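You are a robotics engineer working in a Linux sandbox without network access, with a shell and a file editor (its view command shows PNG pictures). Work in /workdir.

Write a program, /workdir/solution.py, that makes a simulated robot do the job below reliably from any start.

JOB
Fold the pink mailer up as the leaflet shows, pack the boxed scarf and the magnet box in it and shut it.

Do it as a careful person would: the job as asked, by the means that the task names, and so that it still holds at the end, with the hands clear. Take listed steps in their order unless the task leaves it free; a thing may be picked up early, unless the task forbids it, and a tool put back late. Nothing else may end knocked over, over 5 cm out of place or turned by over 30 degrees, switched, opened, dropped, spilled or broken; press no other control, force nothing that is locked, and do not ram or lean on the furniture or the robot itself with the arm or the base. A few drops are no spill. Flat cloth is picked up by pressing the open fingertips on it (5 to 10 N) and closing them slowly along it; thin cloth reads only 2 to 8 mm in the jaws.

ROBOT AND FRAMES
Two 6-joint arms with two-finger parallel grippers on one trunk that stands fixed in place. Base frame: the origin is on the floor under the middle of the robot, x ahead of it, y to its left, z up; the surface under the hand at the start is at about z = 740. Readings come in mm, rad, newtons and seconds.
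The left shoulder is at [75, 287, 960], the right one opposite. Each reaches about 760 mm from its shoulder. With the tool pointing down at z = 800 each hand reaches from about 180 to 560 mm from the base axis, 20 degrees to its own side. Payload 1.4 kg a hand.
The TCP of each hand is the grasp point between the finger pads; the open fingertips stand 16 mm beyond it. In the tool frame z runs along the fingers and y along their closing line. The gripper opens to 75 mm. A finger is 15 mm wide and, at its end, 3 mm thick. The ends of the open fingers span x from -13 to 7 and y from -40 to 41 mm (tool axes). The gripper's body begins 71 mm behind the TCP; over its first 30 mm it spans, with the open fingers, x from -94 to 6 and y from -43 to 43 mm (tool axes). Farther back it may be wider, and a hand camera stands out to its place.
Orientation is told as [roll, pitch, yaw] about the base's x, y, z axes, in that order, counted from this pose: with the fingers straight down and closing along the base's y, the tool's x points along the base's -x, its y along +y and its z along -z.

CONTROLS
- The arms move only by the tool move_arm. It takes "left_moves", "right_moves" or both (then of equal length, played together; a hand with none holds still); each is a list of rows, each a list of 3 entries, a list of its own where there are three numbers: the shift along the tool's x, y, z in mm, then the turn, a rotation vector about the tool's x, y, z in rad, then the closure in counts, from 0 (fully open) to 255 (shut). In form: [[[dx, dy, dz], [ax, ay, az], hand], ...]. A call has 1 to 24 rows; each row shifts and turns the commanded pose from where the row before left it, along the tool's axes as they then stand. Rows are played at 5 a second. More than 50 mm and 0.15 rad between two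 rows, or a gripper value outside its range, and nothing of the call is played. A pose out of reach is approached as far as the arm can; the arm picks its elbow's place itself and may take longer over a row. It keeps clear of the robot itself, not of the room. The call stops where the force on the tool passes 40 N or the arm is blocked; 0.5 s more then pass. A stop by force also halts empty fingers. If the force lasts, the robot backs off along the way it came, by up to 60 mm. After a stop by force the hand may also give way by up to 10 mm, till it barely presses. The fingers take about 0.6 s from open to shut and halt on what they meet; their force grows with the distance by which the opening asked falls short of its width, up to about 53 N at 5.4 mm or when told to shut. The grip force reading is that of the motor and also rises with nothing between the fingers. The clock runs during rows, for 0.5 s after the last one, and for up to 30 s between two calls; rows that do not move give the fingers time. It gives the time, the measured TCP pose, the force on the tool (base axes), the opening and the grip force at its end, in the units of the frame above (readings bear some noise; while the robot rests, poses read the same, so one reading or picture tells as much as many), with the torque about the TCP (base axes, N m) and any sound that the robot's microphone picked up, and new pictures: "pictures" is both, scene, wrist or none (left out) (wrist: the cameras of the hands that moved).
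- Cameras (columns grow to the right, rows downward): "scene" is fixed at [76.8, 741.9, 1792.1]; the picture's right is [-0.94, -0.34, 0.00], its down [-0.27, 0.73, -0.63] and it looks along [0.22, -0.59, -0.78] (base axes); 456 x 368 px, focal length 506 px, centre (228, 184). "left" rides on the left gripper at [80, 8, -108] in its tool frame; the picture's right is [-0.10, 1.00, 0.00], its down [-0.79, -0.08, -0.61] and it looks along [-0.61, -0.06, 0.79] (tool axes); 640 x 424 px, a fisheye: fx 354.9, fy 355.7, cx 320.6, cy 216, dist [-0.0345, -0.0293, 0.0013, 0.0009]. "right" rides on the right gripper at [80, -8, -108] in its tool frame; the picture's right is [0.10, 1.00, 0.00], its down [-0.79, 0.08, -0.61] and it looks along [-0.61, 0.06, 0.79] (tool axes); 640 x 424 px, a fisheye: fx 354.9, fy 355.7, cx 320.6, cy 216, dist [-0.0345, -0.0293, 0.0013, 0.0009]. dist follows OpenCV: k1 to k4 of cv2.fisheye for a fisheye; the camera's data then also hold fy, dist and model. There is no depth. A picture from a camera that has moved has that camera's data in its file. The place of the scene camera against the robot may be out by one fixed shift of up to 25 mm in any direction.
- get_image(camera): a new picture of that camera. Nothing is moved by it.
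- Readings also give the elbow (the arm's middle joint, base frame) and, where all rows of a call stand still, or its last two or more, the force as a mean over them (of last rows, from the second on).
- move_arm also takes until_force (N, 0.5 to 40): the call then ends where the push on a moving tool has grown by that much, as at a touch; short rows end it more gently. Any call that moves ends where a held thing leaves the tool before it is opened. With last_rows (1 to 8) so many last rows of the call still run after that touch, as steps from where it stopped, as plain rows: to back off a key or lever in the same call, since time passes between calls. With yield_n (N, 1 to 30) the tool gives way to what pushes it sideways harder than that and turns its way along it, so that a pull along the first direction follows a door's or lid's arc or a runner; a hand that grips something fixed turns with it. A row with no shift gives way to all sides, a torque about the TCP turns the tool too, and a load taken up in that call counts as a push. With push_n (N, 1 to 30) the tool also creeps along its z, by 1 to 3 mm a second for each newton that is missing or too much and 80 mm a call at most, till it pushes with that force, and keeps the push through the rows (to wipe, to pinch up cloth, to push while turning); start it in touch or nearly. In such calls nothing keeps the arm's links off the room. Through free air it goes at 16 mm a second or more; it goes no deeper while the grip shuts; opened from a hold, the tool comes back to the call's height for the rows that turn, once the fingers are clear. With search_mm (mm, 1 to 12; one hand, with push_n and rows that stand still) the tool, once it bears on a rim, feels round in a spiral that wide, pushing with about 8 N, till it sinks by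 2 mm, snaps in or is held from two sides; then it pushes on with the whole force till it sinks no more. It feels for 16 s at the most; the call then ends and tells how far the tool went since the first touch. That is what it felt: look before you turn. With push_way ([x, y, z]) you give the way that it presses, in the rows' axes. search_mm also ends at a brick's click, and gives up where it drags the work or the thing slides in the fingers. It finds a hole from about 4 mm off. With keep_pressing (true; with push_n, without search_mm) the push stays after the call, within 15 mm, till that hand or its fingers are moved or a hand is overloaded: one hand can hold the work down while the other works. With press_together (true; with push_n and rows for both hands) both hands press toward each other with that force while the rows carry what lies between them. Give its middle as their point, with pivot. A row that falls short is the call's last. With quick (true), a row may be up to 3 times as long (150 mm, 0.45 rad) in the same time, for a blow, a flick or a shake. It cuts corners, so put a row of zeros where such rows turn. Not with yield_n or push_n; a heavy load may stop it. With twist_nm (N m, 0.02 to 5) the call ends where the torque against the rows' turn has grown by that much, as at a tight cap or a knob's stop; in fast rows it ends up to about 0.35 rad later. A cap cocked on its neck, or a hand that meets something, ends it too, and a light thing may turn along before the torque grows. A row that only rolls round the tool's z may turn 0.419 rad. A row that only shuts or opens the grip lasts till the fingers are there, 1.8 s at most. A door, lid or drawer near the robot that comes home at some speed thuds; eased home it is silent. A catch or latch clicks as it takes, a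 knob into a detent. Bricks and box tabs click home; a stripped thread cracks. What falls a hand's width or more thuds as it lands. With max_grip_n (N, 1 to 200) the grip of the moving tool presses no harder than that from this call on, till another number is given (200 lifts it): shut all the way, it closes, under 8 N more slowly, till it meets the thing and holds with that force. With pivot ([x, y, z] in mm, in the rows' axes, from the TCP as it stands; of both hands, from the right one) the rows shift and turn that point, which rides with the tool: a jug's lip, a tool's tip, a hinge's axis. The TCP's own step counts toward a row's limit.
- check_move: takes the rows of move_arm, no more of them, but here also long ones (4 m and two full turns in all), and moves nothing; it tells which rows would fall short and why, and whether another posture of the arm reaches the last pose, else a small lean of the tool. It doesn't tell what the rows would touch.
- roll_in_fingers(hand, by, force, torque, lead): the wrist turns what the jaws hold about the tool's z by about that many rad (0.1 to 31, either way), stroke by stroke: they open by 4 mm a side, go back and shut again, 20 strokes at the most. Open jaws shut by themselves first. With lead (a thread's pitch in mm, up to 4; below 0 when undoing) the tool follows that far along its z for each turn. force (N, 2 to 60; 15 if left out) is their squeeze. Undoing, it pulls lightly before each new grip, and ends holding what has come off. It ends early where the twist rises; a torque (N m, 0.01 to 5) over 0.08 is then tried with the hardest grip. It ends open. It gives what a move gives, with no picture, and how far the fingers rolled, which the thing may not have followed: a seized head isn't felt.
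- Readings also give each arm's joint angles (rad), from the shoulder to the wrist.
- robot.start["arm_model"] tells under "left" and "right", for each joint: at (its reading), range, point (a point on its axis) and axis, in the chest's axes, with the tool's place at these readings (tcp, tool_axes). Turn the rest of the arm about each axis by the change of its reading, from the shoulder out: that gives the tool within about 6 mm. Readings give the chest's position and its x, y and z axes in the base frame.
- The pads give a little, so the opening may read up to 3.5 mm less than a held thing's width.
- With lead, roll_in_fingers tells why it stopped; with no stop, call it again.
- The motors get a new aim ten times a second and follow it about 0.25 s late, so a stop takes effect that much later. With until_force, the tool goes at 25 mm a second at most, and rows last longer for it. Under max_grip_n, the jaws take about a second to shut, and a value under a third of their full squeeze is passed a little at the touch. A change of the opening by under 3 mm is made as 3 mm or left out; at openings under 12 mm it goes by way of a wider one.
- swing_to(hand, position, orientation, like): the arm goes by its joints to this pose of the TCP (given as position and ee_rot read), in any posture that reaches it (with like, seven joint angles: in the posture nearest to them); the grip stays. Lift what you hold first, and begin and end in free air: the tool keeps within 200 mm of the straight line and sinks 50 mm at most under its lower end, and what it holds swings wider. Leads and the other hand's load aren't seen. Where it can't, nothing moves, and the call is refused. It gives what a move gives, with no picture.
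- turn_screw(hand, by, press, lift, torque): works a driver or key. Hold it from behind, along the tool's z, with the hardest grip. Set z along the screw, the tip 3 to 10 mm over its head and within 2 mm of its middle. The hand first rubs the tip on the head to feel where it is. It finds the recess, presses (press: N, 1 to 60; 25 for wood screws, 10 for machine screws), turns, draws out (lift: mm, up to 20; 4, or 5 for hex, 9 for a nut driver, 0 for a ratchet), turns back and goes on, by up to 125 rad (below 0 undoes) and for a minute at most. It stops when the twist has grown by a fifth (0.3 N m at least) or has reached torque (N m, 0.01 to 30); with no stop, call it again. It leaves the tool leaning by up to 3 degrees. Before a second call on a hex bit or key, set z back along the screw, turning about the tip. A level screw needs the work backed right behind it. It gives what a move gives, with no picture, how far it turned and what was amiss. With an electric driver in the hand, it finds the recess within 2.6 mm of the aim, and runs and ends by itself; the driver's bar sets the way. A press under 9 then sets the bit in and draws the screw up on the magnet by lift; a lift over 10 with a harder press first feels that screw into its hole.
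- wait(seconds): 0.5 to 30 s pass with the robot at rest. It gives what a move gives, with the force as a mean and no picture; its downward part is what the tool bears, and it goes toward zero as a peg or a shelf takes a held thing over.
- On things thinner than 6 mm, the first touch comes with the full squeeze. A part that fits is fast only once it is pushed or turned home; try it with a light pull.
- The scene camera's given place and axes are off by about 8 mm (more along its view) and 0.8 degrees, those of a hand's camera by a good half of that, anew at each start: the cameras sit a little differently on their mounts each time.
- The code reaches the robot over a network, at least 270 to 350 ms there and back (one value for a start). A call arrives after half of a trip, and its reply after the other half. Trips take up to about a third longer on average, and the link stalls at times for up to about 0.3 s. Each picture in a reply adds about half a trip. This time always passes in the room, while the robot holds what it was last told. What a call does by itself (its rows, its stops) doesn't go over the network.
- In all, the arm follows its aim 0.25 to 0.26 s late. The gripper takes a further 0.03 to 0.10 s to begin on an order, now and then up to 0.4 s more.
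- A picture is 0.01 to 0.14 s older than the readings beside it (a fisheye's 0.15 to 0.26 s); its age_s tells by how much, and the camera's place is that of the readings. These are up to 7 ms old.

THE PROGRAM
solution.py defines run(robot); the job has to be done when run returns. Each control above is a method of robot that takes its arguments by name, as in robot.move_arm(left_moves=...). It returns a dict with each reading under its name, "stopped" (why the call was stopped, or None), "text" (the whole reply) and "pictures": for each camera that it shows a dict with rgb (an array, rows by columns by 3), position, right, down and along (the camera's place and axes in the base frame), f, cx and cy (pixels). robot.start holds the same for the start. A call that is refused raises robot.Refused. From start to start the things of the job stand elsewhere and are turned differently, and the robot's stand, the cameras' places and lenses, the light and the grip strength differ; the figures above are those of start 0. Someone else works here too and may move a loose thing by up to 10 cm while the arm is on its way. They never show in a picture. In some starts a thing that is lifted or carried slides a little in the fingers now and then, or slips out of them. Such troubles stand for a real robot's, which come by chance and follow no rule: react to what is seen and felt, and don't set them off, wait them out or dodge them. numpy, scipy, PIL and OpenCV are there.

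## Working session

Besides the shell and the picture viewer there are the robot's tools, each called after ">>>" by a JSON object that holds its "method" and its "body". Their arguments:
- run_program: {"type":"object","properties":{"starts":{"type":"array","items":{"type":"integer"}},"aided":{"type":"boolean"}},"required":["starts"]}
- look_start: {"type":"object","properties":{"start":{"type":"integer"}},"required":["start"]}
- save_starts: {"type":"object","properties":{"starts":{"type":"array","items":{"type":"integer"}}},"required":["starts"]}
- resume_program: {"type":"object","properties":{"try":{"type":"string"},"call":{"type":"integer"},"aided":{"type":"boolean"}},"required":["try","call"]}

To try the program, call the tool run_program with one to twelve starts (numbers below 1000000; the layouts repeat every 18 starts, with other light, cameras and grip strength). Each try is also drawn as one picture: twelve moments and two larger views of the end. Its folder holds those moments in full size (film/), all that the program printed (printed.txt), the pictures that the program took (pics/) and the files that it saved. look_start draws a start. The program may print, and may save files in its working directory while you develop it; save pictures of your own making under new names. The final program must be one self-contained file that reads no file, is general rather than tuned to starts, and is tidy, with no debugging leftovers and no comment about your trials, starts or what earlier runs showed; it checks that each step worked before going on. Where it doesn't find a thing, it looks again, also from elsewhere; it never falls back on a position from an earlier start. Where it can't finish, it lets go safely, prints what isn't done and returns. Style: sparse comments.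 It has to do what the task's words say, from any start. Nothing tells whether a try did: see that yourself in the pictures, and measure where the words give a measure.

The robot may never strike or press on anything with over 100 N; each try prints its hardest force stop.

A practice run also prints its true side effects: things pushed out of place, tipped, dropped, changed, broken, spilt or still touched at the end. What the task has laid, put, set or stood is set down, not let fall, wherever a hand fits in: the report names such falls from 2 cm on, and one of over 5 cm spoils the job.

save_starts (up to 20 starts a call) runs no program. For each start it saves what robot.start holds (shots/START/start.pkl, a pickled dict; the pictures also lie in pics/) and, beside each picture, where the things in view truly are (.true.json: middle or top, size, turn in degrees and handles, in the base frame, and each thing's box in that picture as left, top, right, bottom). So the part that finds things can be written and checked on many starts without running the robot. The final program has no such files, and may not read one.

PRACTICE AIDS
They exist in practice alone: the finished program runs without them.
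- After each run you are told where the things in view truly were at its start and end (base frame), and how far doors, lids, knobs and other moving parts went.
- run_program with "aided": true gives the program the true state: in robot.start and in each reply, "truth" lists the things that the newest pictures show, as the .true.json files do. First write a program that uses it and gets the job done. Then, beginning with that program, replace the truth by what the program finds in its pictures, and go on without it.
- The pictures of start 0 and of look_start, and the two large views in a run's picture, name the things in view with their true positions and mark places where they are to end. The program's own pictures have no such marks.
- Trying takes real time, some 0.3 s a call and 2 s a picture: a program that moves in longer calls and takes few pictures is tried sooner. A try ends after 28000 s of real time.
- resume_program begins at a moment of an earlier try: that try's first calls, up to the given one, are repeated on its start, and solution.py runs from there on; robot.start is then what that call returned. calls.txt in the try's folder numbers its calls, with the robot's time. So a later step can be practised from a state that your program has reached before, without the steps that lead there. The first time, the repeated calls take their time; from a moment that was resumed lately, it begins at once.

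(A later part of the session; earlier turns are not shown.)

```bash
cd /workdir && cat dev/rig.py && cat dev/dev.py && cat dev/x9.py
```

```text
TIP = vec(3, 0, 14.5)
UP = vec(0, 0, 1)
STIFFNESS = vec(300, 300, 300, 33, 20, 13) * 1000
TRUNK = vec(-60, -430, 835), vec(175, 430, 890)
MIRROR = np.diag([1.0, -1.0, 1.0, 1.0])
WANDER = np.array([dict(front=2, back=2, tuck=3, fear=2.5, bear=2.5, wing=4).get(c.rstrip('LR'), 1) for c in CREASES])


class Trouble(Exception):
    pass


def cs(deg):
    return math.cos(math.radians(deg)), math.sin(math.radians(deg))


def tool(point, z, x, at=TIP):
    z = unit(z)
    x = unit(x - z * (z @ x))
    R = np.c_[x, np.cross(z, x), z]
    return frame(R, np.asarray(point, float) - R @ at)


def pose(point, ahead, inward, camera, at=TIP):
    """The tool with its point `at` here, the fingers tipped ahead and inward, the camera on this bearing."""
    z = vec(math.tan(math.radians(ahead)), -math.tan(math.radians(inward)), -1)
    return tool(point, z, vec(*cs(camera), 0), at)


def shifted(T, by):
    return frame(T[:3, :3], T[:3, 3] + by)


def between(A, B, step, turn=0.12):
    w, d = rv(A[:3, :3].T @ B[:3, :3]), B[:3, 3] - A[:3, 3]
    n = max(1, math.ceil(np.linalg.norm(d) / step), math.ceil(np.linalg.norm(w) / turn))
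    return [frame(A[:3, :3] @ rm(w * k / n), A[:3, 3] + d * k / n) for k in range(1, n + 1)]


def closure(opening):
    return int(round(255 * (1 - min(max(opening, 0), 75) / 75)))


class Arm:
    """Poses are in the mailer's frame, mirrored for the right arm so that +y is the arm's own side."""

    def __init__(self, rig, name):
        self.rig, self.name, self.s = rig, name, SIDE[name]
        self.offset = np.zeros(6)
        self.sag = np.zeros(6)
        self.brace = np.zeros(3)
        self.holding = 0
        self.lens = None
        self.seen = False
        self.aim = self.read()
        self.grip = closure(self.opening)

    @property
    def opening(self):
        return self.rig.last[self.name + '_opening']

    @property
    def other(self):
        return self.rig.right if self.s > 0 else self.rig.left

    def crease(self, name):
        return name if name in PANELS else part(name, self.s)

    def angle(self, name):
        return self.rig.angles[self.crease(name)]

    def expect(self, **creases):
        """Note where a move should have left these creases: an angle and its spread for each."""
        for name, (angle, spread) in creases.items():
            self.rig.angles[self.crease(name)], self.rig.spread[self.crease(name)] = angle, spread

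    def own(self, T):
        return T if self.s > 0 else MIRROR @ T @ MIRROR

    def read(self):
        last = self.rig.last
        return frame(Rot.from_euler('xyz', last[self.name + '_ee_rot']).as_matrix() @ R0, last[self.name + '_position'])

    def q(self):
        return joints(self.name, self.read())[0]

    def in_base(self):
        return links(self.name, self.q() + self.offset)[-1]

    def pose(self):
        return self.own(inv(self.rig.mailer) @ self.in_base())

    def tip(self, at=TIP):
        return apply(self.pose(), at)

    def solve(self, T):
        return joints(self.name, self.rig.mailer @ self.own(T))[0] - self.offset

    def slack(self, T):
        U = self.rig.mailer @ self.own(T)
        V = links(self.name, self.solve(T))[-1]
        camera = apply(V, [80, 8 * self.s, -117])
        gap = np.linalg.norm(camera - np.clip(camera, *TRUNK)) - 40
        return min(joints(self.name, U)[1], joints(self.name, V)[1], gap / 150)

    def within_reach(self, T):
        """T itself, or T leaned a little about the fingertip where the arm would pass a limit or meet the trunk."""
        tip = apply(T, TIP)

        def lean(w):
            return frame(rm(w), tip - rm(w) @ tip) @ T
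        for _ in range(40):
            slack = self.slack(T)
            if slack > 0.015:
                return T
            T = lean(0.018 * unit([self.slack(lean(w)) - slack + 1e-9 for w in np.eye(3) * .004]))
        raise Trouble(f'the {self.name} arm does not reach {tip.round()}')

    def route(self, poses, step):
        out, A, self.brace = [], self.aim, np.zeros(3)
        for T in map(self.within_reach, poses):
            q = np.clip(self.solve(T) + self.sag, LIMITS[:, 0] + .01, LIMITS[:, 1] - .01)
            B = links(self.name, q)[-1]
            leg = between(A, B, step)
            if min(joints(self.name, U)[1] for U in leg) < 0:
                q0, leg = joints(self.name, A)[0], [A]
                for t in np.linspace(0, 1, 2 + int(abs(q - q0).max() / .08))[1:]:
                    leg += between(leg[-1], links(self.name, q0 + t * (q - q0))[-1], step)
                leg = leg[1:]
            out.append(leg)
            A = B
        return out

    def go(self, *poses, **how):
        return self.rig.go({self: poses}, **how)

    def settle(self, T, tries=2, near=1.2, **how):
        """Come to rest at T, making up for sag and friction."""
        T = self.within_reach(T)
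        self.go(T, still=2, **how)
        for _ in range(tries):
            if np.linalg.norm(self.tip() - apply(T, TIP)) < near:
                break
            self.sag = np.clip(self.sag + 0.9 * (self.solve(T) - self.q()), -.06, .06)
            self.go(T, still=2)

    def set_grip(self, opening, rows=2, **how):
        self.grip = closure(opening)
        return self.rig.play({self: [(self.aim, self.grip)] * rows}, **how)

    def press(self, force, by=(0, 0, 0), rows=6, **how):
        """Push on what lies below with this force while sliding by so much, braced against the joints' give."""
        q = self.q()
        J = np.array([apply(links(self.name, q + d)[-1] - links(self.name, q)[-1], TIP) for d in np.eye(6) * .001]) * 1000
        before, self.brace = self.brace, J[:, 2] / STIFFNESS @ J * [-.7, -.7, 0] * max(force - 5, 0)
        by = self.rig.mailer[:3, :3] @ (vec(1, self.s, 1) * by) + self.brace - before
        done = self.rig.press({self: by}, force, rows, **how)
        self.holding = force if done and 'keep_pressing' in how else 0
        return done

    def level(self, by):
        """Pressing lets the robot's own aim creep down; take its height from the readings again."""
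        self.aim = shifted(self.aim, UP * (self.read()[2, 3] + by - self.aim[2, 3]))

    def rise(self, by):
        self.sag, start = np.zeros(6), self.read()[2, 3]
        for _ in range(4):
            path, self.brace = between(self.aim, shifted(self.aim, UP * by - self.brace), 12), np.zeros(3)
            self.rig.play({self: [(T, self.grip) for T in path + path[-1:]]})
            if self.read()[2, 3] > start + 5:
                break
        self.level(1)


class Rig:
    def __init__(self, robot):
        self.robot, self.last = robot, robot.start
        self.mailer = np.eye(4)
        self.angles = dict.fromkeys(CREASES, 0.0)
        self.spread = dict.fromkeys(CREASES, 1.0)
        self.left, self.right = Arm(self, 'left'), Arm(self, 'right')
        self.arms = (self.left, self.right)
        self.heard = ''
        self.drift = 2

    def go(self, targets, step=30, opening=None, still=0, **how):
        """Take each arm through its poses; opening is one number or one for each pose."""
        legs = {arm: arm.route(poses, step) for arm, poses in targets.items()}
        paths = {}
        for arm, route in legs.items():
            grips = [arm.grip] * len(route) if opening is None else \
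                [closure(o) for o in np.broadcast_to(opening, len(route))]
            paths[arm], before = [], arm.grip
            for leg, grip in zip(route, grips):
                paths[arm] += [(T, round(before + (grip - before) * (k + 1) / len(leg))) for k, T in enumerate(leg)]
                before = grip
        n = max(map(len, paths.values())) + still
        return self.play({arm: p + p[-1:] * (n - len(p)) for arm, p in paths.items()}, **how)

    def set_grips(self, opening, rows=3, **how):
        return self.play({arm: [(arm.aim, closure(opening))] * rows for arm in self.arms}, **how)

    def press(self, shifts, force, rows, **how):
        self.drift = 12
        way = sum(arm.in_base()[:3, :3].T @ -UP for arm in shifts) / len(shifts)
        paths = {arm: [(shifted(arm.aim, by * (k + 1) / rows), arm.grip) for k in range(rows)]
                 for arm, by in shifts.items()}
        return self.play(paths, push_n=force, push_way=unit(way).tolist(), **how)

    def play(self, paths, **how):
        """Send the rows; False if the robot cut them short."""
        n, first = len(next(iter(paths.values()))), 0
        while first < n:
            rows = {}
            for arm, path in paths.items():
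                rows[arm.name + '_moves'] = moves = []
                for T, grip in path[first:first + 24]:
                    T = between(arm.aim, T, 48, .145)[0]
                    d = inv(arm.aim) @ T
                    moves.append([d[:3, 3].tolist(), rv(d[:3, :3]).tolist(), int(grip)])
                    arm.aim, arm.grip = T, grip
            self.last = self.robot.move_arm(**rows, pictures='none', **how)
            text = self.last['text']
            self.heard += ' '.join(line for line in text.split('\n') if line.startswith(('heard', 'sound')))
            short = bool(self.last['stopped']) or 'out of reach' in text or 'would meet' in text
            for arm in paths:
                arm.holding = 0
                if short:
                    arm.aim, arm.brace = arm.read(), np.zeros(3)
                elif 'push_n' in how:
                    arm.level(-how['push_n'] / 3)
            slipped = re.search(r'stopped in row (\d+).*left the tool', text)
            if short and not slipped:
                for arm in self.arms:
                    if arm.holding:
                        arm.press(arm.holding, keep_pressing=True)
                return False
            first += int(slipped[1]) if slipped else 24
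        return True

    def picture(self, arm):
        return View(self.robot.get_image(camera=arm.name)['pictures'][arm.name])

    def look(self, arm, *mishaps):
        """Bring the mailer's place and folds up to date; mishaps are other angles that the creases may stand at."""
        view, spread = self.picture(arm), vec(*self.spread.values())
        spread = np.minimum(np.hypot(spread, WANDER), np.maximum(spread, 4 * WANDER))
        camera, hidden = inv(self.mailer) @ arm.in_base() @ arm.lens, gripper_mask(view, arm.lens, arm.opening)
        guesses = [{**self.angles, **{arm.crease(c): angle for c, angle in m.items()}} for m in ({}, *mishaps)]
        loose = max(self.drift, 5 if arm.seen else 15)
        fit, self.angles = max(((perceive(view, hidden, camera, vec(*guess.values()), loose, spread), guess)
                                for guess in guesses), key=lambda pair: pair[0]['score'])
        found = fit['hits'].sum() > max(25, .45 * fit['shown'].sum())
        if found:
            self.fuse(arm, fit['camera'] @ inv(arm.lens))
            self.angles, spread = dict(zip(CREASES, fit['angles'])), np.minimum(spread, 2 * fit['doubt'])
        self.spread, self.fit = dict(zip(CREASES, spread)), fit
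        return found

    def fuse(self, arm, hand):
        """Share what a picture told of the hand's place between the mailer's place and the arm's offsets."""
        M, q = self.mailer, arm.q()
        if arm.seen:
            self.drift = max(self.drift, np.linalg.norm((M @ hand - arm.in_base())[:2, 3]) - 6)
        loose = np.radians(vec(.3, .5, .5, .9, .9, .9) if arm.seen else vec(2, 2, 2, 3, 3, 3))

        def place(x):
            return M @ frame(rz(x[2]), [x[0], x[1], 0])

        def misfit(x):
            offset = joints(arm.name, place(x) @ hand)[0] - q
            return np.r_[(offset - arm.offset) / loose, offset / .08, x / (self.drift * vec(1, 1, .35))]

        self.mailer = place(least_squares(misfit, np.zeros(3), diff_step=None).x)
        arm.offset = joints(arm.name, self.mailer @ hand)[0] - q
        arm.seen, self.drift = True, 3


# ---- development only: truth, logs, resume, replica
import pickle, sys, glob, traceback, os
np.set_printoptions(precision=1, suppress=True, linewidth=170)
TN = {'front wall': 'front', 'back wall': 'back', 'lid': 'lid', 'tuck flap': 'tuck'}
for _a, _b in (('left', 'L'), ('right', 'R')):
    TN.update({_a + ' ' + k: v + _b for k, v in (('front ear', 'fear'), ('back ear', 'bear'), ('outer wall', 'outer'), ('wall top', 'top'), ('inner wall', 'inner'), ('lid wing', 'wing'))})
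IDS = {(385, 270): 0, (508, 365): 1, (441, 331): 2, (455, 356): 3, (388, 288): 4, (502, 302): 5, (438, 378): 6, (431, 229): 7, (367, 272): 8, (460, 415): 9, (496, 217): 10, (449, 257): 11, (518, 343): 12, (505, 341): 13, (527, 293): 14, (498, 335): 15, (524, 275): 16, (457, 341): 17}
def start_id(robot):
    for t in robot.start.get('truth', []):
        if t['name'] == 'boxed scarf': return IDS.get((int(t['centre'][0]), int(t['centre'][1])))
def brief(a): return ' '.join(f'{k}{v:.0f}' for k, v in a.items() if abs(v) > 1.5)
def overlay(view, camera, angles, k=2):
    im = cv2.resize(view.rgb[..., ::-1], None, fx=k, fy=k, interpolation=cv2.INTER_CUBIC); S = Sight(view)
    i, local, _, _, pink = S.outline(camera, angles); at = S.place(camera, angles, i, local)[2]
    for p, c in zip((at + .5) * k - .5, pink): cv2.circle(im, (int(p[0] * 16), int(p[1] * 16)), 20, (255, 0, 0) if c else (0, 120, 255), -1, cv2.LINE_AA, 4)
    return im
class Tap:
    def __init__(s, robot): s.r = robot; s.start = robot.start; s.n = 0; s.Refused = robot.Refused; s.truth = {}; s.things = {}; s.eat(robot.start)
    def eat(s, r):
        if 'sim' in r: s.truth = dict(r['sim']['ang']); s.sim = r['sim']
        for t in r.get('truth', []):
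            if 'now' in t: s.truth[TN[t['name'][12:]]] = t['now']
            else: s.things[t['name']] = t
    def __getattr__(s, name):
        f = getattr(s.r, name)
        if not callable(f): return f
        def call(**kw):
            r = f(**kw); s.n += 1; s.eat(r)
            for l in r['text'].split('\n'):
                if l and not l.startswith(('clock', 'left_', 'right_', 'chest', 'left joints', 'right joints', 'stops so far')) and name != 'get_image': print('   !', s.n, l[:200])
            return r
        return call
class Dev(Job):
    AIDED = True
    def __init__(s, robot):
        s.replica = 'sim' in robot.start
        super().__init__(Tap(robot)); s.shots = []; s.states = []; s.id = start_id(robot); s.done = None; s.rng = np.random.default_rng(1)
        if not s.replica and robot.start['clock'] > 0:
            for f in sorted(glob.glob('/workdir/runs/*/states.pkl'))[::-1]:
                hit = [z for z in pickle.load(open(f, 'rb')) if abs(z['clock'] - robot.start['clock']) < .11 and np.allclose(z['pos'], robot.start['left_position'] + robot.start['right_position'], atol=.6)]
                if hit: s.restore(hit[-1]); print('resumed', f, s.done); break
            else: raise SystemExit('no state')
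    def state(s, name):
        return dict(done=name, n=s.robot.n, id=s.id, truth=dict(s.robot.truth), things=s.robot.things, clock=s.last['clock'], pos=s.last['left_position'] + s.last['right_position'],
                    rig=pickle.dumps({k: v for k, v in s.__dict__.items() if k in s.KEEP}), arms=pickle.dumps([{k: v for k, v in a.__dict__.items() if k != 'rig'} for a in s.arms]))
    KEEP = ('bias', 'drift', 'mailer', 'angles', 'heard', 'spread', 'first')
    def restore(s, z):
        s.__dict__.update(pickle.loads(z['rig'])); s.done, s.robot.n, s.id = z['done'], z['n'], z['id']; s.robot.truth = {**z['truth'], **s.robot.truth}; s.robot.things = {**z['things'], **s.robot.things}
        for a, d in zip(s.arms, pickle.loads(z['arms'])): a.__dict__.update(d)
    def mark(s, name):
        s.last = s.robot.wait(seconds=.5); z = s.state(name); print(f'=== {name} call {s.robot.n} t {s.last["clock"]:.0f}', brief(s.robot.truth or s.angles))
        if s.replica:
            z['sim'] = s.robot.r.dump(); print('   hits', ' '.join(f'{k}={v[0]:.0f}@{v[1]}' for k, v in s.robot.r.hits.items())); s.robot.r.hits.clear(); z['frame'] = len(s.robot.r.film or []); print('   frame', z['frame'])
        s.states.append(z)
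    def save(s):
        if not s.replica: pickle.dump(s.states, open('states.pkl', 'wb')); pickle.dump(s.shots, open('shots.pkl', 'wb'))
    def true_mailer(s):
        if s.replica: M = s.robot.sim['M']; return frame(rz(math.degrees(math.atan2(M[1, 0], M[0, 0]))), [*M[:2, 3], 740])
        if 'pink mailer' not in s.robot.things: return s.mailer
        t = s.robot.things['pink mailer']; return frame(rz(t['yaw'] + 90), [*t['centre'][:2], 740])
    def where(s):
        if s.replica: M = s.robot.sim['M']; return f'M {M[:2,3].round()} {math.degrees(math.atan2(M[1,0],M[0,0])):.0f} tilt {math.degrees(math.acos(min(1,M[2,2]))):.0f}'
        t = s.robot.things.get('pink mailer'); return f"M {t['centre'][:2]} {t['yaw']+90:.0f} tilt {t['tilt']}" if t else ''
    def note(s, arm, text='', pic=True):
        if pic and not s.replica:
            r = s.robot.get_image(camera=arm.name); s.shots.append(dict(n=s.robot.n, arm=arm.name, pic=r['pictures'][arm.name], camera=inv(s.mailer) @ arm.in_base() @ arm.lens, lens=arm.lens, truth=dict(s.robot.truth), note=text, things=dict(s.robot.things)))
        print(f' {s.robot.n}' + (f' f{len(s.robot.r.film)}' if s.replica else ''), f'{arm.name[0]} {text} tip', arm.tip(), 'o', arm.opening, 'g', s.last.get(arm.name + '_grip_force'), 'F', s.last[arm.name + '_contact_force'], brief(s.robot.truth), s.where())
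    def true_item(s, name):
        if s.replica: M = s.robot.sim['items'][name]; return frame(rz(math.degrees(math.atan2(M[1, 0], M[0, 0]))), M[:3, 3]), math.degrees(math.acos(min(1, M[2, 2])))
        t = s.robot.things.get(name, dict(yaw=0, centre=(0, 0, 0), tilt=0)); return frame(rz(t['yaw']), t['centre']), t['tilt']
    def find(s, arm, name, around, reach):
        if s.replica:
            s.last = s.robot.wait(seconds=.5); sim = s.robot.sim; V = arm.in_base() @ inv(sim['hand'][arm.name]) @ sim['items'][name]
            U = frame(rz(math.degrees(math.atan2(V[1, 0], V[0, 0]))), V[:3, 3] + UP * ITEMS[name][2] / 2)
            if np.linalg.norm(U[:2, 3] - around[:2]) > reach: U = None
        else:
            pic = s.robot.get_image(camera=arm.name)['pictures'][arm.name]; view = View(pic); camera = arm.in_base() @ arm.lens
            U, q = spot(view, camera, gripper_mask(view, arm.lens, arm.opening), ITEMS[name], around, reach)
            s.shots.append(dict(n=s.robot.n, arm=arm.name, pic=pic, base=camera, lens=arm.lens, opening=arm.opening, item=name, around=around, reach=reach, U=U, q=q, things=dict(s.robot.things), truth=dict(s.robot.truth), camera=inv(s.mailer) @ camera))
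            print(f'    q {q:.2f}', end='')
            if q < .42: U = None
        T, tilt = s.true_item(name); yaw = lambda U: round(math.degrees(math.atan2(U[1, 0], U[0, 0])) % 180)
        print(f' {s.robot.n} {arm.name[0]} find {name}', *(() if U is None else (U[:3, 3], yaw(U))), 'true', T[:3, 3], yaw(T), 'tilt', round(tilt), 'in box', apply(inv(s.true_mailer()), T[:3, 3]))
        return U
    def lies_inside(s, arm, name, top):
        if s.replica: return np.linalg.norm(apply(inv(s.true_mailer()), s.true_item(name)[0][:3, 3])[:2]) < 30
        s.note(arm, 'inside ' + name); return super().lies_inside(arm, name, top)
    def survey(s):
        if s.replica:
            s.mailer = s.true_mailer(); s.go({a: [pose((-30, 110, 110), 10, 15, 180)] for a in s.arms}, still=1)
            for a in s.arms: s.look(a)
        else: super().survey()
    def calibrate(s):
        print('survey', s.mailer[:2, 3], round(math.degrees(math.asin(s.mailer[1, 0]))), s.where()); super().calibrate()
    def picture(s, arm):
        r = s.robot.get_image(camera=arm.name); s.pic = r['pictures'][arm.name]
        s.fresh = {TN[t['name'][12:]]: t['now'] for t in r.get('truth', []) if 'now' in t}
        return View(s.pic)
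    def look(s, arm, *mishaps):
        before = arm.tip(); text = ''
        if s.replica:
            s.last = s.robot.wait(seconds=.5); sim = s.robot.sim; s.angles.update(sim['ang']); found = True
            U = inv(s.true_mailer()) @ sim['hand'][arm.name] @ frame(rm(s.rng.normal(size=3) * .003), s.rng.normal(size=3) * .5); s.fuse(arm, U)
        else:
            z = dict(arm=arm.name, camera=inv(s.mailer) @ arm.in_base() @ arm.lens, lens=arm.lens, prior=dict(s.angles), spread=dict(s.spread), drift=s.drift, mishaps=mishaps, opening=arm.opening, by=[f.name for f in traceback.extract_stack()[-4:-1]], mailer=s.mailer, base=arm.in_base() @ arm.lens)
            found = super().look(arm, *mishaps); r = s.fit
            z.update(n=s.robot.n, pic=s.pic, truth=dict(s.robot.truth), fresh=s.fresh, things=dict(s.robot.things), fit=r, found=found); s.shots.append(z)
            text = f"{r['hits'].sum():.0f}/{r['shown'].sum():.0f}" + ('' if found else ' NOTFOUND')
            bad = {k: v for k, v in s.fresh.items() if abs(v - s.angles[k]) > 5}
            if bad: text += ' WRONG ' + ' '.join(f'{k}{s.angles[k]:.0f}/{v:.0f}' for k, v in bad.items())
            if s.AIDED and s.fresh and s.done in s.LATE and (not found or any(abs(v - s.angles[k]) > 12 for k, v in bad.items())):
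                s.angles.update(s.fresh); text += ' FALLBACK'
        print(f' {s.robot.n} {arm.name[0]} look', text, 'tip', arm.tip(), 'moved', arm.tip() - before, brief(s.robot.truth or s.angles), s.where(), '' if s.replica else f'est {s.mailer[:2, 3].round()} {math.degrees(math.asin(s.mailer[1, 0])):.0f}')
        return found
    LATE = ('s_pack', 's_centre', 's_wings', 's_crease', 's_tuck', 's_in')
def harness(robot, body, cls=Dev):
    keep = sys.stdout; sys.stdout = open('out.txt', 'w', buffering=1); job = None
    try: job = cls(robot); body(job)
    except BaseException: traceback.print_exc(file=sys.stdout, limit=-4); print(traceback.format_exc()[-300:], file=keep)
    finally:
        if job: job.save()
        sys.stdout.close(); sys.stdout = keep

def s_survey(j): j.survey(); j.square(nearer_only=True); j.first = int(j.mailer[1, 3] > 5)
def s_back(j): j.back_wall(j.arms[j.first])
def s_front(j):
    j.front_wall(j.arms[j.first])
    if j.replica: preset(j, 83, front=88); preset(j, 83, back=74); preset(j, lid=0)
def s_ears1(j): w = j.arms[j.first]; j.hold_floor(w.other); j.fold_ears(w); j.park(w); j.unhold(w.other)
def s_ears2(j): w = j.arms[j.first].other; j.hold_floor(w.other); j.fold_ears(w, 84)
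def s_side1(j): j.roll_side(j.arms[j.first].other)
def s_side2(j): w = j.arms[j.first]; j.unhold(w); j.roll_side(w)
def s_seat(j):
    w = j.arms[j.first]; j.lean_lid(w); j.leave_wall(w.other)
    for a in (w, w.other): j.inspect(a); j.park(a)
def s_pack(j): j.pack('boxed scarf', CARD); j.pack('magnet box', CARD + 18)
def s_centre(j): j.centre()
def s_wings(j): j.fold_wings()
def s_crease(j): j.crease_wings()
def s_tuck(j): j.fold_tuck(j.left)
def s_in(j): j.tuck_in(j.left)
def s_shut(j): j.shut_lid(j.left)
STEPS = [s_survey, s_back, s_front, s_ears1, s_ears2, s_side1, s_side2, s_seat, s_pack, s_centre, s_wings, s_crease, s_tuck, s_in, s_shut]
def body(j, until=None):
    names = [f.__name__ for f in STEPS]
    for f in STEPS[names.index(j.done) + 1 if j.done else 0:]:
        f(j); j.mark(f.__name__)
        if f.__name__ == until: break
def run(robot): harness(robot, body)
```

```bash
cd /workdir && sed -n 272,325p dev/job.py; cat dev/model.py; cat dev/var.py dev/flt.sh tmp/v.sh tmp/lg.sh dev/x10.py dev/off.py
```

```text
                if self.turn(arm, over, start, 120, 157):
                    self.robot.wait(seconds=10)
                self.turn(arm, over, 157, 97)
                arm.other.expect(fear=(-20, 10))
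                self.let_go(arm, -1, 89, -10)
            if self.angles['front'] > 72:
                self.park(arm)
                self.unhold(arm.other)
                return self.square(slack=24)
        raise Trouble('the front wall would not stay up')

    def hold_floor(self, arm):
        self.hold(arm, -14, 51, 9, 23, 91)

    def sweep_ear(self, arm, end, last):
        def at(angle):
            lean = along([(0, self.angles[WALL[end]]), (40, 86), (100, 86), (160, 78)], angle)[0]
            return pose(ear_point(end, lean, angle, 19, 32, 4.5), *along(SWEEP[end], angle))
        first = min(arm.angle(EAR[end]), 20) - 30
        wide = shifted(at(first), (end * 8, 42, 8))
        arm.go(pose((end * 25, 190, 110), 5, 28, 240), shifted(wide, (0, 20, 55)), wide, opening=0, still=2)
        self.look(arm)
        arm.settle(shifted(at(first), (end * 6, 26, 0)), tries=1, near=3)
        arm.go(*[at(t) for t in span(first, last, 10)], step=12, still=1)
        if last > 150:
            arm.settle(at(last), near=2.5)
            self.robot.wait(seconds=4)
        self.note(arm, 'swept')
        arm.go(*[at(a) for a in span(last, 60, 14)[1:]])
        arm.go(shifted(at(60), (0, 45, 30)), shifted(at(60), (-10 * end, 65, 75)))
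        arm.expect(**{EAR[end]: (55, 28), WALL[end]: (80, 7)})

    def nudge(self, arm, end):
        """Push a wall upright from outside, the back one by the lid's wing."""
        def at(angle):
            if end < 0:
                return pose(ear_point(-1, angle, 0, 42, -12, 4.5), 22, 25, 245)
            F = fold({**self.angles, 'back': angle, 'wingL': arm.angle('wing')})
            return pose(apply(F['wingL'], [176, 113, -3]), -3, 42, 95)
        first = self.angles['back'] - 10 if end > 0 else self.angles['front'] - 22
        arm.go(pose((0, 200, 140), 5, 30, 170), shifted(at(first), (0, 55, 35)), at(first), opening=0, still=1)
        arm.go(*[at(a) for a in span(first, 97, 6)], step=10, still=1)
        self.note(arm, 'nudged', False)
        arm.go(*[at(a) for a in span(97, 68, 6)], shifted(at(68), (0, 55, 35)), step=15)
        arm.expect(**{WALL[end]: (87, 6)})

    def fold_ears(self, arm, upright=0, square=85):
        """Get one side's ears in at right angles, and the front and back walls at least this upright."""
        swept = []
        for tries in range(12):
            self.inspect(arm)
            ears = [end for end in EAR if arm.angle(EAR[end]) < square - swept.count(end)]
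            walls = [end for end in ears[:1] or WALL if self.angles[WALL[end]] < (76 if ears else upright) - tries / 2]
            if walls:


# The mailer's die line in its own frame: origin under the middle of the floor panel, x toward the lid.
CARD = 2.7
TABLE = 740.0
WALL_X, WALL_Y, WALL_H, TOP_W, INNER_H = 54.0, 88.0, 61.3, 7.0, 58.4
EAR_Y, WING_Y, LID_L, TUCK_L = 85.3, 77.5, 104.4, 54.3


def die_line():
    """name: (parent, point on the crease, crease axis, outline); a third number 1 starts a cut edge."""
    notch = [(-114.3 + 10.5 * math.sin(a), -10.5 * math.cos(a), 1) for a in np.linspace(0, math.pi, 7)]
    corner = [(259, 71.6, 1), (266.5, 67.3, 1), (272, 61, 1), (274, 55, 1)]
    panels = {
        'floor': (None, (0, 0), (1, 0), [(-54, -88, 0), (54, -88, 0), (54, 88, 0), (-54, 88, 0)]),
        'front': ('floor', (-54, 0), (0, 1),
                  [(-54, -85.3, 0), (-54, 85.3, 0), (-114.3, 85.3, 1)] + notch[::-1] + [(-114.3, -85.3, 0)]),
        'back': ('floor', (54, 0), (0, -1), [(54, -85.3, 0), (115.3, -85.3, 0), (115.3, 85.3, 0), (54, 85.3, 0)]),
        'lid': ('back', (115.3, 0), (0, -1), [(115.3, -77.5, 0), (219.7, -77.5, 0), (219.7, 77.5, 0), (115.3, 77.5, 0)]),
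        'tuck': ('lid', (219.7, 0), (0, -1),
                 [(219.7, -72.3, 1)] + [(x, -y, c) for x, y, c in corner] + corner[::-1] + [(219.7, 72.3, 0)])}
    half = {
        'fear': ('front', 85.3, [(-57, 85.3, 1), (-57, 130.5, 1), (-61, 134.5, 1), (-96.5, 134.5, 1), (-110.8, 110, 1),
                                 (-112.5, 85.3, 0)]),
        'bear': ('back', 85.3, [(57, 85.3, 1), (57, 130.5, 1), (61, 134.5, 1), (97.2, 134.5, 1), (111.3, 110, 1),
                                (112.8, 85.3, 0)]),
        'outer': ('floor', 88, [(-55.3, 88, 1), (-55.3, 149.3, 0), (55.3, 149.3, 1), (55.3, 88, 0)]),
        'top': ('outer', 149.3, [(-51.4, 149.3, 1), (-51.1, 156.3, 0), (51.1, 156.3, 1), (51.4, 149.3, 0)]),
        'inner': ('top', 156.3, [(-51.1, 156.3, 1), (-48.3, 214.7, 1), (-39, 214.7, 0), (-17, 214.7, 1), (17, 214.7, 0),
                                 (39, 214.7, 1), (48.3, 214.7, 1), (51.1, 156.3, 0)]),
        'wing': ('lid', 77.5, [(117.3, 77.5, 0), (119.7, 88.3, 1), (125.2, 98.6, 1), (136, 110.5, 1), (149.4, 121, 1),
                               (161.8, 128.7, 1), (194.5, 128.7, 1), (212.6, 77.5, 0)])}
    for s in (1, -1):
        for name, (parent, y, outline) in half.items():
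            panels[part(name, s)] = (part(parent, s) if parent in half else parent, (0, s * y), (s, 0),
                                     [(a, s * b, c) for a, b, c in outline])
    return panels


def part(name, s):
    return name + ('L' if s > 0 else 'R')


PANELS = die_line()
CREASES = [n for n in PANELS if n != 'floor']


def fold(angles):
    """Each panel's move from the flat blank to these crease angles (degrees)."""
    out = {'floor': np.eye(4)}
    for name in CREASES:
        parent, at, axis, _ = PANELS[name]
        R, p = rm(vec(*axis, 0) * math.radians(angles.get(name, 0))), vec(*at, CARD / 2)
        out[name] = out[parent] @ frame(R, p - R @ p)
    return out
# python dev/var.py script from until tags [override ...]: replica runs, two at a time; the last override's states are kept with SAVE=1
import sys,io,contextlib,os,re
os.environ['OMP_NUM_THREADS']=os.environ['OPENBLAS_NUM_THREADS']='1'
exec(open('/workdir/dev/rep.py').read()); use(sys.argv[1])
CASES=dict(a=dict(at=(381,-130),mu=(.8,.45),mp=1.3,seed=0),b=dict(at=(481,20),mu=(.8,.45),mp=1.3,seed=1),c=dict(at=(331,-80),mu=(1.1,.45),mp=1.0,seed=2),d=dict(at=(381,70),mu=(.9,.35),mp=1.15,seed=3),
  e=dict(at=(431,-30),mu=(1.,.55),mp=1.4,seed=4),f=dict(at=(431,20),mu=(.8,.4),mp=1.1,seed=5),g=dict(at=(481,-80),mu=(1.,.45),mp=1.2,seed=6),h=dict(at=(431,-130),mu=(.9,.5),mp=1.2,seed=7))
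frm,until,tags=sys.argv[2:5]; overs=sys.argv[5:] or ['']
def one(t):
    tag,over=t; buf=io.StringIO()
    with contextlib.redirect_stdout(buf):
        exec(over,globals()); np.set_printoptions(precision=1, suppress=True, linewidth=170)
        j=fresh(**CASES[tag]) if frm=='-' else resumed(pickle.load(open(f'/workdir/tmp/st_{tag}_{frm}.pkl','rb')))
        if 'PRE' in globals(): PRE(j)
        try: body(j,until)
        except Trouble as e: print('=== TROUBLE',e,[f.name for f in traceback.extract_tb(e.__traceback__)][3:],brief(j.robot.truth)); print('   hits',' '.join(f'{k}={v[0]:.0f}@{v[1]}' for k, v in j.robot.r.hits.items()))
        except Exception: print('=== '+traceback.format_exc(limit=-3))
    if over==overs[-1]:
        if os.environ.get('SAVE','1')=='1':
            for z in j.states: pickle.dump(z,open(f'/workdir/tmp/st_{tag}_{z["done"]}.pkl','wb'))
        pickle.dump((j.robot.r.dump(),j.robot.r.film),open(f'/workdir/tmp/film_{tag}.pkl','wb'))
    open(f'/workdir/tmp/{tag}.txt','w').write(buf.getvalue())
    keep=os.environ.get('SHOW','===|hits|!')
    return '\n'.join(tag+' '+l[:int(os.environ.get('W',230))] for l in buf.getvalue().split('\n') if re.search(keep,l) and l.strip()!='hits')
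import multiprocessing as mp
with mp.get_context('fork').Pool(2,maxtasksperchild=1) as P:
    jobs=[(t,o) for o in overs for t in tags]
    for (t,o),r in zip(jobs,P.imap(one,jobs,1)):
        if t==tags[0] and o: print('##',o[:150])
        print(r,flush=True)
sed 's/wing[LR]-[0-9]*//; s/[fb]ear[LR][7-9][0-9] //g; s/[lr]_f0:floor=[0-9@]* //g; s/[lr]_f0:\(table\|[fb]ear.\|inner.\|outer.\)=[0-9@]* *//g; s/[^ ]*=[0-4]@[0-9]* *//g; s/ tilt 0//; s/outer\(.\)90 top.90 inner.90/LATCH\1/g' | grep -v -e '! [0-9]* heard' -e 'ears1 call' -e survey -e 'hits *$' -e 's_front'
# v.sh run from to
sed -n "/=== $2/,/=== ${3:-zzz}/p" runs/$1/out.txt | sed 's/\.0\b//g; s/ tilt 0//; s/ moved \[[^]]*\]//; s/ est .*//; s/wing[LR]-[0-9]* //; s/  */ /g; s/\[ /[/g; s/fear/f/g; s/bear/b/g; s/outer/o/g; s/inner/i/g; s/top/t/g; s/front/F/; s/back/B/; s/, /,/g' | cut -c1-${W:-190}
d=$(ls -d runs/0* | tail -1); grep -E "$1" $d/out.txt | sed 's/front[0-9]* //; s/back[0-9]* //' | sh tmp/cl.sh 200
exec(open('/workdir/dev/x9.py').read().replace('def run(robot)', 'def run0(robot)'))
def run(robot):
    def b(j):
        names = [f.__name__ for f in STEPS]; f = STEPS[names.index(j.done) + 1]; f(j); j.mark(f.__name__)
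    harness(robot, b)
# offline: load the program's parts without the replica
for _f in ('kin','cam','model','eye','rig','job','dev'): exec(compile(open(f'/workdir/dev/{_f}.py').read(),_f,'exec'))
def shots(run): return pickle.load(open(f'/workdir/runs/{run}/shots.pkl','rb'))
def grid(ims,cols,out='/workdir/tmp/a.png'):
    ims=list(ims)
    while len(ims)%cols and len(ims)>cols: ims.append(ims[0]*0)
    cv2.imwrite(out,np.vstack([np.hstack(ims[i:i+cols]) for i in range(0,len(ims),cols)]))
def label(im,t): im=np.ascontiguousarray(im); cv2.putText(im,str(t),(4,16),0,.55,(0,255,255),2); return im
```

```bash
cd /workdir && cat dev/eye.py
```

```text
NAMES = list(PANELS)
SLOTS = [vec((17.6 * a, 79.3 * b, 1), (38.9 * a, 79.3 * b, 1), (38.9 * a, 83.5 * b, 1), (17.6 * a, 83.5 * b, 1))
         for a in (1, -1) for b in (1, -1)]


def rim_samples(pitch=4.5):
    """Rows of panel, x, y, outward normal, and the panel across a crease (-1 at a cut edge, -2 at a slot)."""
    rows = []
    loops = [(name, vec(*PANELS[name][3]), 1) for name in NAMES] + [('floor', slot, -1) for slot in SLOTS]
    for name, loop, sense in loops:
        ends = np.roll(loop, -1, 0)
        turn = sense * np.sign((loop[:, 0] * ends[:, 1] - loop[:, 1] * ends[:, 0]).sum())
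        near = [n for n in NAMES if name == PANELS[n][0] or n == PANELS[name][0]]
        for a, b in zip(loop, ends):
            d = b[:2] - a[:2]
            out, count = unit([d[1], -d[0]]) * turn, max(1, round(np.linalg.norm(d) / pitch))
            for k in range(count):
                p = a[:2] + d * (k + .5) / count
                across = [NAMES.index(n) for n in near if not a[2] and
                          cv2.pointPolygonTest(np.float32(PANELS[n][3])[:, :2].copy(), tuple(p + out), False) > 0]
                rows.append([NAMES.index(name), *p, *out, across[0] if across else -1 if sense > 0 else -2])
    return np.array(rows)


def half_planes():
    out = np.tile(vec(0, 0, -1), (len(NAMES), 12, 1))
    for k, name in enumerate(NAMES):
        hull = cv2.convexHull(np.float32(PANELS[name][3])[:, :2].copy())[:, 0].astype(float)
        for i, (a, b) in enumerate(zip(hull, np.roll(hull, -1, 0))):
            n = unit([b[1] - a[1], a[0] - b[0]])
            out[k, i] = *n, -n @ a
    return out


def lineage(name):
    return [] if name == 'floor' else [name] + lineage(PANELS[name][0])


RIM, BOUNDS = rim_samples(), half_planes()
OWNER, ACROSS = RIM[:, 0].astype(int), RIM[:, 5].astype(int)
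MOVES = np.array([[c in lineage(n) for c in CREASES] for n in NAMES])


def crossings(eye, points, F):
    """For each panel, how far beyond each point (mm) the sight line meets it; nan where it misses."""
    e = np.einsum('kji,kj->ki', F[:, :3, :3], eye - F[:, :3, 3]) - [0, 0, CARD / 2]
    far = np.linalg.norm(points - eye, axis=1)
    d = ((points - eye) / far[:, None]) @ F[:, :3, :3]
    t = -e[:, None, 2] / (d[..., 2] + 1e-9)
    at = e[:, None, :2] + d[..., :2] * t[..., None]
    inside = (at @ BOUNDS[:, :, :2].transpose(0, 2, 1) + BOUNDS[:, None, :, 2]).max(-1) < 0
    return np.where(inside & (t > 0), t - far, np.nan)


def strip(img, at, normal, steps):
    P = (at[:, None] + normal[:, None] * steps[:, None]).astype('float32')
    return cv2.remap(img, P[..., 0], P[..., 1], cv2.INTER_LINEAR)


class Sight:
    """Fits the camera's place and the crease angles to the mailer's edges in one picture."""

    def __init__(self, view):
        self.view = view
        rgb = cv2.GaussianBlur(view.rgb.astype('float32'), (0, 0), .7)
        dark = cv2.morphologyEx((view.rgb.max(-1) < 80).astype('uint8'), cv2.MORPH_OPEN, np.ones((7, 7)))
        dark = cv2.dilate(dark, np.ones((7, 7)))
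        dark[:3], dark[-3:], dark[:, :3], dark[:, -3:] = 1, 1, 1, 1
        self.layers = np.dstack([rgb[..., 0] - rgb[..., 1], rgb[..., 1], 1 - dark]).astype('float32')

    def outline(self, camera, angles):
        """The rim samples that should show as edges, their places and what lies behind them."""
        F = np.array(list(fold(dict(zip(CREASES, angles))).values()))
        eye, R = camera[:3, 3], F[OWNER, :3, :3]
        height = np.einsum('ki,ki->k', F[:, :3, 2], eye - F[:, :3, 3]) - CARD / 2
        local = np.c_[RIM[:, 1:3], CARD * (height[OWNER] > 0)]
        P = np.einsum('nij,nj->ni', R, local) + F[OWNER, :3, 3]
        out = np.einsum('nij,nj->ni', R[:, :, :2], RIM[:, 3:5])
        along = np.cross(out, R[:, :, 2])
        ray = P - eye
        far = np.linalg.norm(ray, axis=1)
        side = np.cross(along, ray)
        side *= (np.sign((side * out).sum(1)) / np.linalg.norm(side, axis=1))[:, None]
        keep = (ACROSS < 0) | (height[OWNER] * height[ACROSS] < 0)
        keep &= (abs(height[OWNER]) > .1 * far) & (ray @ camera[:3, 2] > .3 * far)
        i = np.flatnonzero(keep)
        inner = crossings(eye, P[i] - .8 * out[i], F)
        inner[OWNER[i], np.arange(len(i))] = np.nan
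        i = i[~(inner < 1).any(0)]
        beyond = crossings(eye, P[i] + 2.5 * side[i], F)
        clear = ~(beyond < -3).any(0)
        bare = np.isnan(beyond).all(0) | (ACROSS[i] == -2)
        faced = (ACROSS[i] == -1) & ((ray[i] * out[i]).sum(1) < -.35 * far[i])
        i, bare, faced = i[clear], bare[clear], faced[clear]
        return i, local[i], along[i], side[i], bare | faced

    def place(self, camera, angles, i, local):
        F = np.array(list(fold(dict(zip(CREASES, angles))).values()))
        P = np.einsum('nij,nj->ni', F[OWNER[i], :3, :3], local) + F[OWNER[i], :3, 3]
        return F, P, self.view.project(apply(inv(camera), P))

    def match(self, camera, angles, reach):
        i, local, along, side, pink = self.outline(camera, angles)
        _, P, at = self.place(camera, angles, i, local)
        t, s = (self.view.project(apply(inv(camera), P + d)) - at for d in (along, side))
        n = np.c_[-t[:, 1], t[:, 0]] / (np.linalg.norm(t, axis=1)[:, None] + 1e-9)
        n *= np.sign((n * s).sum(1))[:, None]
        steps = np.arange(-reach - 1, reach + 1.01, .5)
        g = strip(self.layers, at, n, steps)
        drop = g[:, :-4] - g[:, 4:]
        edge = np.where(pink[:, None], drop[..., 0] / 14, np.hypot(drop[..., 0], drop[..., 1]) / 9)
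        edge *= (g[:, 2:-2, 2] > .9) & (g[:, :-4, 0] > 12)
        k = np.clip((np.sqrt(np.maximum(edge, 0)) * (1 - .4 * (steps[2:-2] / reach) ** 2)).argmax(1), 1, edge.shape[1] - 2)
        lo, mid, hi = (edge[np.arange(len(i)), k + d] for d in (-1, 0, 1))
        off = steps[2:-2][k] + .5 * np.clip((hi - lo) / (2 * (2 * mid - hi - lo) + 1e-6), -.5, .5)
        shown = g[:, len(steps) // 2, 2] > .9
        return i, local, n, at + n * off[:, None], off, (mid > 1) * np.where(pink, 1, .5), shown * np.where(pink, 1, .5)

    def fit(self, camera, angles, loose, spread, reaches, guess=None):
        """loose: how far the camera may be out (mm); spread: how far each angle may be from its guess (degrees)."""
        first, guess = camera, angles if guess is None else guess
        sigma = np.r_[[loose * .004] * 3, [loose] * 3, spread]
        for reach in reaches:
            i, local, n, found, _, weight, _ = self.match(camera, angles, reach)
            for _ in range(3):
                F, P, at = self.place(camera, angles, i, local)
                r = ((at - found) * n).sum(1)
                grad = np.stack([((self.view.project(apply(inv(camera), P + d)) - at) * n).sum(1)
                                 for d in np.eye(3) * .1], 1) * 10
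                axes = np.array([F[k + 1, :3, :3] @ [*PANELS[c][2], 0] for k, c in enumerate(CREASES)])
                hinges = np.array([apply(F[k + 1], [*PANELS[c][1], CARD / 2]) for k, c in enumerate(CREASES)])
                bend = np.cross(P, grad) @ axes.T - grad @ np.cross(axes, hinges).T
                J = np.c_[-np.cross(P - camera[:3, 3], grad), -grad, np.radians(bend) * MOVES[OWNER[i]]]
                w = weight / (1 + (r / (reach / 5)) ** 2) / (reach / 2) ** 2
                error = np.r_[rv(camera[:3, :3] @ first[:3, :3].T), camera[:3, 3] - first[:3, 3], angles - guess]
                H = J.T @ (J * w[:, None]) + np.diag(sigma ** -2)
                x = np.linalg.solve(H, -J.T @ (r * w) - error / sigma ** 2)
                camera, angles = frame(rm(x[:3]) @ camera[:3, :3], camera[:3, 3] + x[3:6]), angles + x[6:]
        i, _, _, _, off, weight, shown = self.match(camera, angles, 3)
        hits = weight * (abs(off) < 1.3)
        return dict(camera=camera, angles=angles, doubt=np.sqrt(np.diag(np.linalg.inv(H)))[6:],
                    hits=np.bincount(OWNER[i], hits, len(NAMES)), shown=np.bincount(OWNER[i], shown, len(NAMES)))

    def score(self, camera, angles, near=2.5):
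        *_, off, weight, shown = self.match(camera, angles, 5)
        return 1.6 * weight @ (1 - (off / near) ** 2 / 2).clip(0) - .6 * shown.sum()

    def read(self, camera, guess, loose, spread):
        """Fit the mailer, trying each uncertain crease over its whole range."""
        fit = self.fit(camera, guess, loose, spread.clip(0, 8), (30, 20, 12, 8, 5))
        camera, angles = fit['camera'], fit['angles']
        for k in np.flatnonzero(spread > 5):
            trials = np.tile(angles, (1 + round(spread[k] * 1.6), 1))
            trials[1:, k] = guess[k] + spread[k] * np.linspace(-2.4, 2.4, len(trials) - 1)
            angles = max(trials, key=lambda a: self.score(camera, a) - ((a[k] - guess[k]) / spread[k]) ** 2)
        fit = self.fit(camera, angles, loose, spread, (8, 5, 3, 3), guess)
        return {**fit, 'score': self.score(fit['camera'], fit['angles'], 1.5)}


def nominal_lens(s):
    along = unit([-.6088, -.0596 * s, .7911])
    right = unit([-.0975 * s, .9952, 0])
    right = unit(right - along * (right @ along))
    return frame(np.c_[right, np.cross(along, right), along], [80, 7.8 * s + 1, -107.5])


def finger_outline(opening):
    corners = vec((9.1, 21.6, -58), (9.1, 21.4, -52), (9.1, 6, -15.2), (9.1, 1.44, 10.75), (9.1, -.9, 10.75),
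                  (-2.9, -.9, 10.75), (-32.8, .15, -25))
    rows = []
    for s in (1, -1):
        V = (corners + [0, opening / 2, 0]) * [1, s, 1]
        for a, b, n in zip(V, V[1:], (3, 14, 10, 1, 4, 14) if opening > 30 else (3, 14, 10, 1)):
            rows += [np.r_[a + (b - a) * (k + 1) / (n + 1), unit(b - a) * s] for k in range(n)]
    return np.array(rows)


def find_lens(s, shots):
    """The camera's place on the gripper, from the fingers' outline in (picture, opening) pairs."""
    base = nominal_lens(s)

    def lens(x):
        return frame(rm(x[:3] * .002) @ base[:3, :3], base[:3, 3] + x[3:])

    def shown(view, rows, x):
        at = view.project(apply(inv(lens(x)), rows[:, :3]))
        t = view.project(apply(inv(lens(x)), rows[:, :3] + rows[:, 3:])) - at
        n = np.c_[-t[:, 1], t[:, 0]] / np.linalg.norm(t, axis=1)[:, None]
        return at + n * .55, n

    def misfit(x, matches):
        return np.concatenate([((shown(view, rows, x)[0] - found) * n).sum(1) * good
                               for view, rows, found, n, good in matches] + [x * .25])

    x = np.zeros(6)
    for reach in (26, 14, 8, 5, 3):
        matches, steps = [], np.arange(-reach, reach + .01, .25)
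        for view, opening in shots:
            rows = finger_outline(opening)
            at, n = shown(view, rows, x)
            g = strip(cv2.GaussianBlur(view.rgb.astype('float32'), (0, 0), .7), at, n, steps)
            rise = g[:, 6:] - g[:, :-6]
            edge = np.linalg.norm(rise, axis=-1) * (rise.sum(-1) > 0)
            matches.append((view, rows, at + n * steps[3:-3][edge.argmax(1)][:, None], n, edge.max(1) > 20))
        x = least_squares(misfit, x, loss='soft_l1', f_scale=reach / 8, args=(matches,)).x
    return lens(x)


def gripper_mask(view, lens, opening):
    """1 where the hand's own fingers and body fill its camera's picture."""
    finger = vec((9.5, -1, 13), (9.5, 2, 13), (-4, -1, 13), (-4, 2, 13), (9.5, -1, -20), (9.5, 7, -20), (-38, -1, -20),
                 (-38, 7, -20), (9.5, -1, -58), (9.5, 22, -52), (-97, -1, -50), (-97, 22, -50))
    body = vec(*[(x, y, z) for x in (-95, 8) for y in (-47, 47) for z in (-62, -85)])
    mask = np.zeros(view.rgb.shape[:2], 'uint8')
    for V in [body] + [(half + [0, opening / 2, 0]) * [1, s, 1] for s in (1, -1) for half in (finger[:8], finger[4:])]:
        at = view.project(apply(inv(lens), (V[:, None] + V).reshape(-1, 3) / 2))
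        cv2.fillConvexPoly(mask, cv2.convexHull(at.round().astype('int32')), 1)
    return cv2.dilate(mask, np.ones((5, 5)))


def is_pink(rgb):
    r, g, b = np.moveaxis(np.asarray(rgb, 'float32'), -1, 0)
    return (r - g > np.minimum(.12 * g + 3, 11 + (255 - r) / 2)) & (r > 70) & (b > .86 * g) & (r > b)


def spot(view, camera, hidden, size, around, reach):
    """The place of a box's top face within reach of a point at its height, and how well its four edges show."""
    layers = np.dstack([cv2.GaussianBlur(view.rgb.astype('float32'), (0, 0), .8), 1 - hidden]).astype('float32')
    to_camera, pitch = inv(camera), 2.0

    def sample(P):
        at = view.project(apply(to_camera, P)).astype('float32')
        return cv2.remap(layers, at[..., 0], at[..., 1], cv2.INTER_LINEAR)

    def step(inside, outside):
        rise = ((inside - outside)[..., :3] / (inside[..., :3] + 30)).max(-1)
        known = np.minimum(inside[..., 3], outside[..., 3]) > .9
        return np.float32(known * (np.clip(rise / .08, 0, 1) - is_pink(inside[..., :3]) - .5))

    half = [round(s / 2 / pitch) for s in size[:2]]
    n = int(reach / pitch) + half[0]
    grid, best = np.mgrid[-n:n + 1, -n:n + 1, :1][..., 0].transpose(1, 2, 0) * pitch, (-9,)
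    for yaw in range(0, 180, 6):
        P = grid @ rz(yaw).T + around
        plan, sides = sample(P), []
        for axis in (0, 1):
            window = (2 * half[1] - 2, 1) if axis == 0 else (1, 2 * half[0] - 2)
            for s in (1, -1):
                edge = step(np.roll(plan, 2 * s, axis), np.roll(plan, -2 * s, axis))
                sides.append(np.roll(cv2.blur(edge, window), -s * half[axis], axis))
        score = cv2.blur(np.mean(sides, 0) + np.min(sides, 0), (3, 3)) - 9 * (np.linalg.norm(grid, axis=-1) > reach)
        k = np.unravel_index(score.argmax(), score.shape)
        best = max(best, (score[k], yaw, *P[k]))
    t = np.linspace(-.9, .9, 14)
    rim = np.array([np.r_[a * size[0] / 2, b * size[1] / 2, 0, normal] for s in (1, -1) for u in t
                    for a, b, normal in ((s, u, (s, 0, 0)), (u, s, (0, s, 0)))])

    def place(x):
        return frame(rz(x[0]), x[1:])

    def profile(x, steps):
        return sample(apply(place(x), rim[:, None, :3] + rim[:, None, 3:] * steps[:, None]))

    def misfit(x, found, weight):
        d = (found - camera[:3, 3]) @ place(x)[:3, :3]
        eye = apply(inv(place(x)), camera[:3, 3])
        off = ((eye - d * eye[2] / d[:, 2:] - rim[:, :3]) * rim[:, 3:]).sum(1)
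        return np.r_[off * weight, (x[3] - around[2]) / 4]

    x = vec(*best[1:])
    for width in (7, 4, 3):
        steps = np.arange(-width - 1, width + 1.1, .5)
        g = profile(x, steps)
        rise = ((g[:, :-4] - g[:, 4:])[..., :3] / (g[:, :-4, :3] + 30)).max(-1)
        rise *= np.minimum(g[:, :-4, 3], g[:, 4:, 3]) > .9
        found = apply(place(x), rim[:, :3] + rim[:, 3:] * steps[2:-2][rise.argmax(1), None])
        x = least_squares(misfit, x, loss='cauchy', f_scale=width / 4, args=(found, rise.max(1) > .03)).x
    sides = step(*profile(x, vec(-2.5, 2.5)).transpose(1, 0, 2)).reshape(2, -1, 2).mean(1)
    return place(x), sides.mean() + sides.min()


def silhouette(angles):
    """Points round each panel of the mailer at these crease angles."""
    F = fold(angles)
    loops = [np.array(PANELS[n][3])[:, :2] for n in NAMES]
    loops = [np.c_[np.stack([a, (a + np.roll(a, -1, 0)) / 2], 1).reshape(-1, 2), np.full(2 * len(a), CARD / 2)] for a in loops]
    return np.vstack([apply(F[n], a) for n, a in zip(NAMES, loops)]), np.cumsum([len(a) for a in loops])[:-1]


class Shade:
    """Compares the mailer's silhouette with the pink in a picture, taken from this place in the mailer's frame."""

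    def __init__(self, view, camera, hidden=0):
        self.view, self.camera, self.shrink = view, camera, 2 if view.dist is None else 4
        pink, dark = is_pink(view.rgb), view.rgb.max(-1) < 75
        vote = np.float32((1 - hidden) * np.where(pink, 1, np.where(dark, 0, -1)))
        self.vote = cv2.resize(vote, None, fx=1 / self.shrink, fy=1 / self.shrink, interpolation=cv2.INTER_AREA)
        self.total = float(self.vote.clip(0).sum()) + 200

    def share(self, move, shape):
        at = (self.view.project(apply(inv(self.camera) @ move, shape[0])) + .5) / self.shrink - .5
        mask = np.zeros(self.vote.shape, 'uint8')
        for loop in np.split((at.clip(-999, 999) * 8).astype('int32'), shape[1]):
            cv2.fillPoly(mask, [loop], 1, shift=3)
        return float(self.vote[mask > 0].sum()) / self.total


def seek(shades, angles, reach, turns):
    """The move of the mailer on the table that suits these pictures best, and the share of their pink it explains."""
    shape = silhouette(angles)

    def move(x):
        return frame(rz(x[2]), [x[0], x[1], 0])

    def score(x):
        return np.mean([shade.share(move(x), shape) for shade in shades])

    def climb(x):
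        for size in (12, 12, 12, 6, 6, 6, 3, 3, 3, 1.5, 1.5):
            x = max(x + size * np.r_[np.zeros((1, 3)), np.diag([1, 1, .4]), -np.diag([1, 1, .4])], key=score)
        return x

    shifts = np.linspace(-reach, reach, 1 + 2 * round(reach / 30))
    coarse = sorted((vec(x, y, turn) for x in shifts for y in shifts for turn in turns), key=score)
    x = max(map(climb, coarse[-4:]), key=score)
    return move(x), score(x)


def perceive(view, hidden, camera, guess, loose, spread):
    """The best reading of a picture: from the expected place or, if that suits badly, from the silhouette's."""
    sight = Sight(view)
    fit = sight.read(camera, guess, loose, spread)
    if loose > 10 or fit['hits'].sum() < .7 * fit['shown'].sum():
        move, _ = seek([Shade(view, camera, hidden)], dict(zip(CREASES, guess)), 60, (-24, -12, 0, 12, 24))
        other = sight.read(inv(move) @ camera, guess, 8, spread)
        if other['score'] > fit['score'] + 4 + np.linalg.norm(move[:2, 3]) / loose:
            return other
    return fit
```

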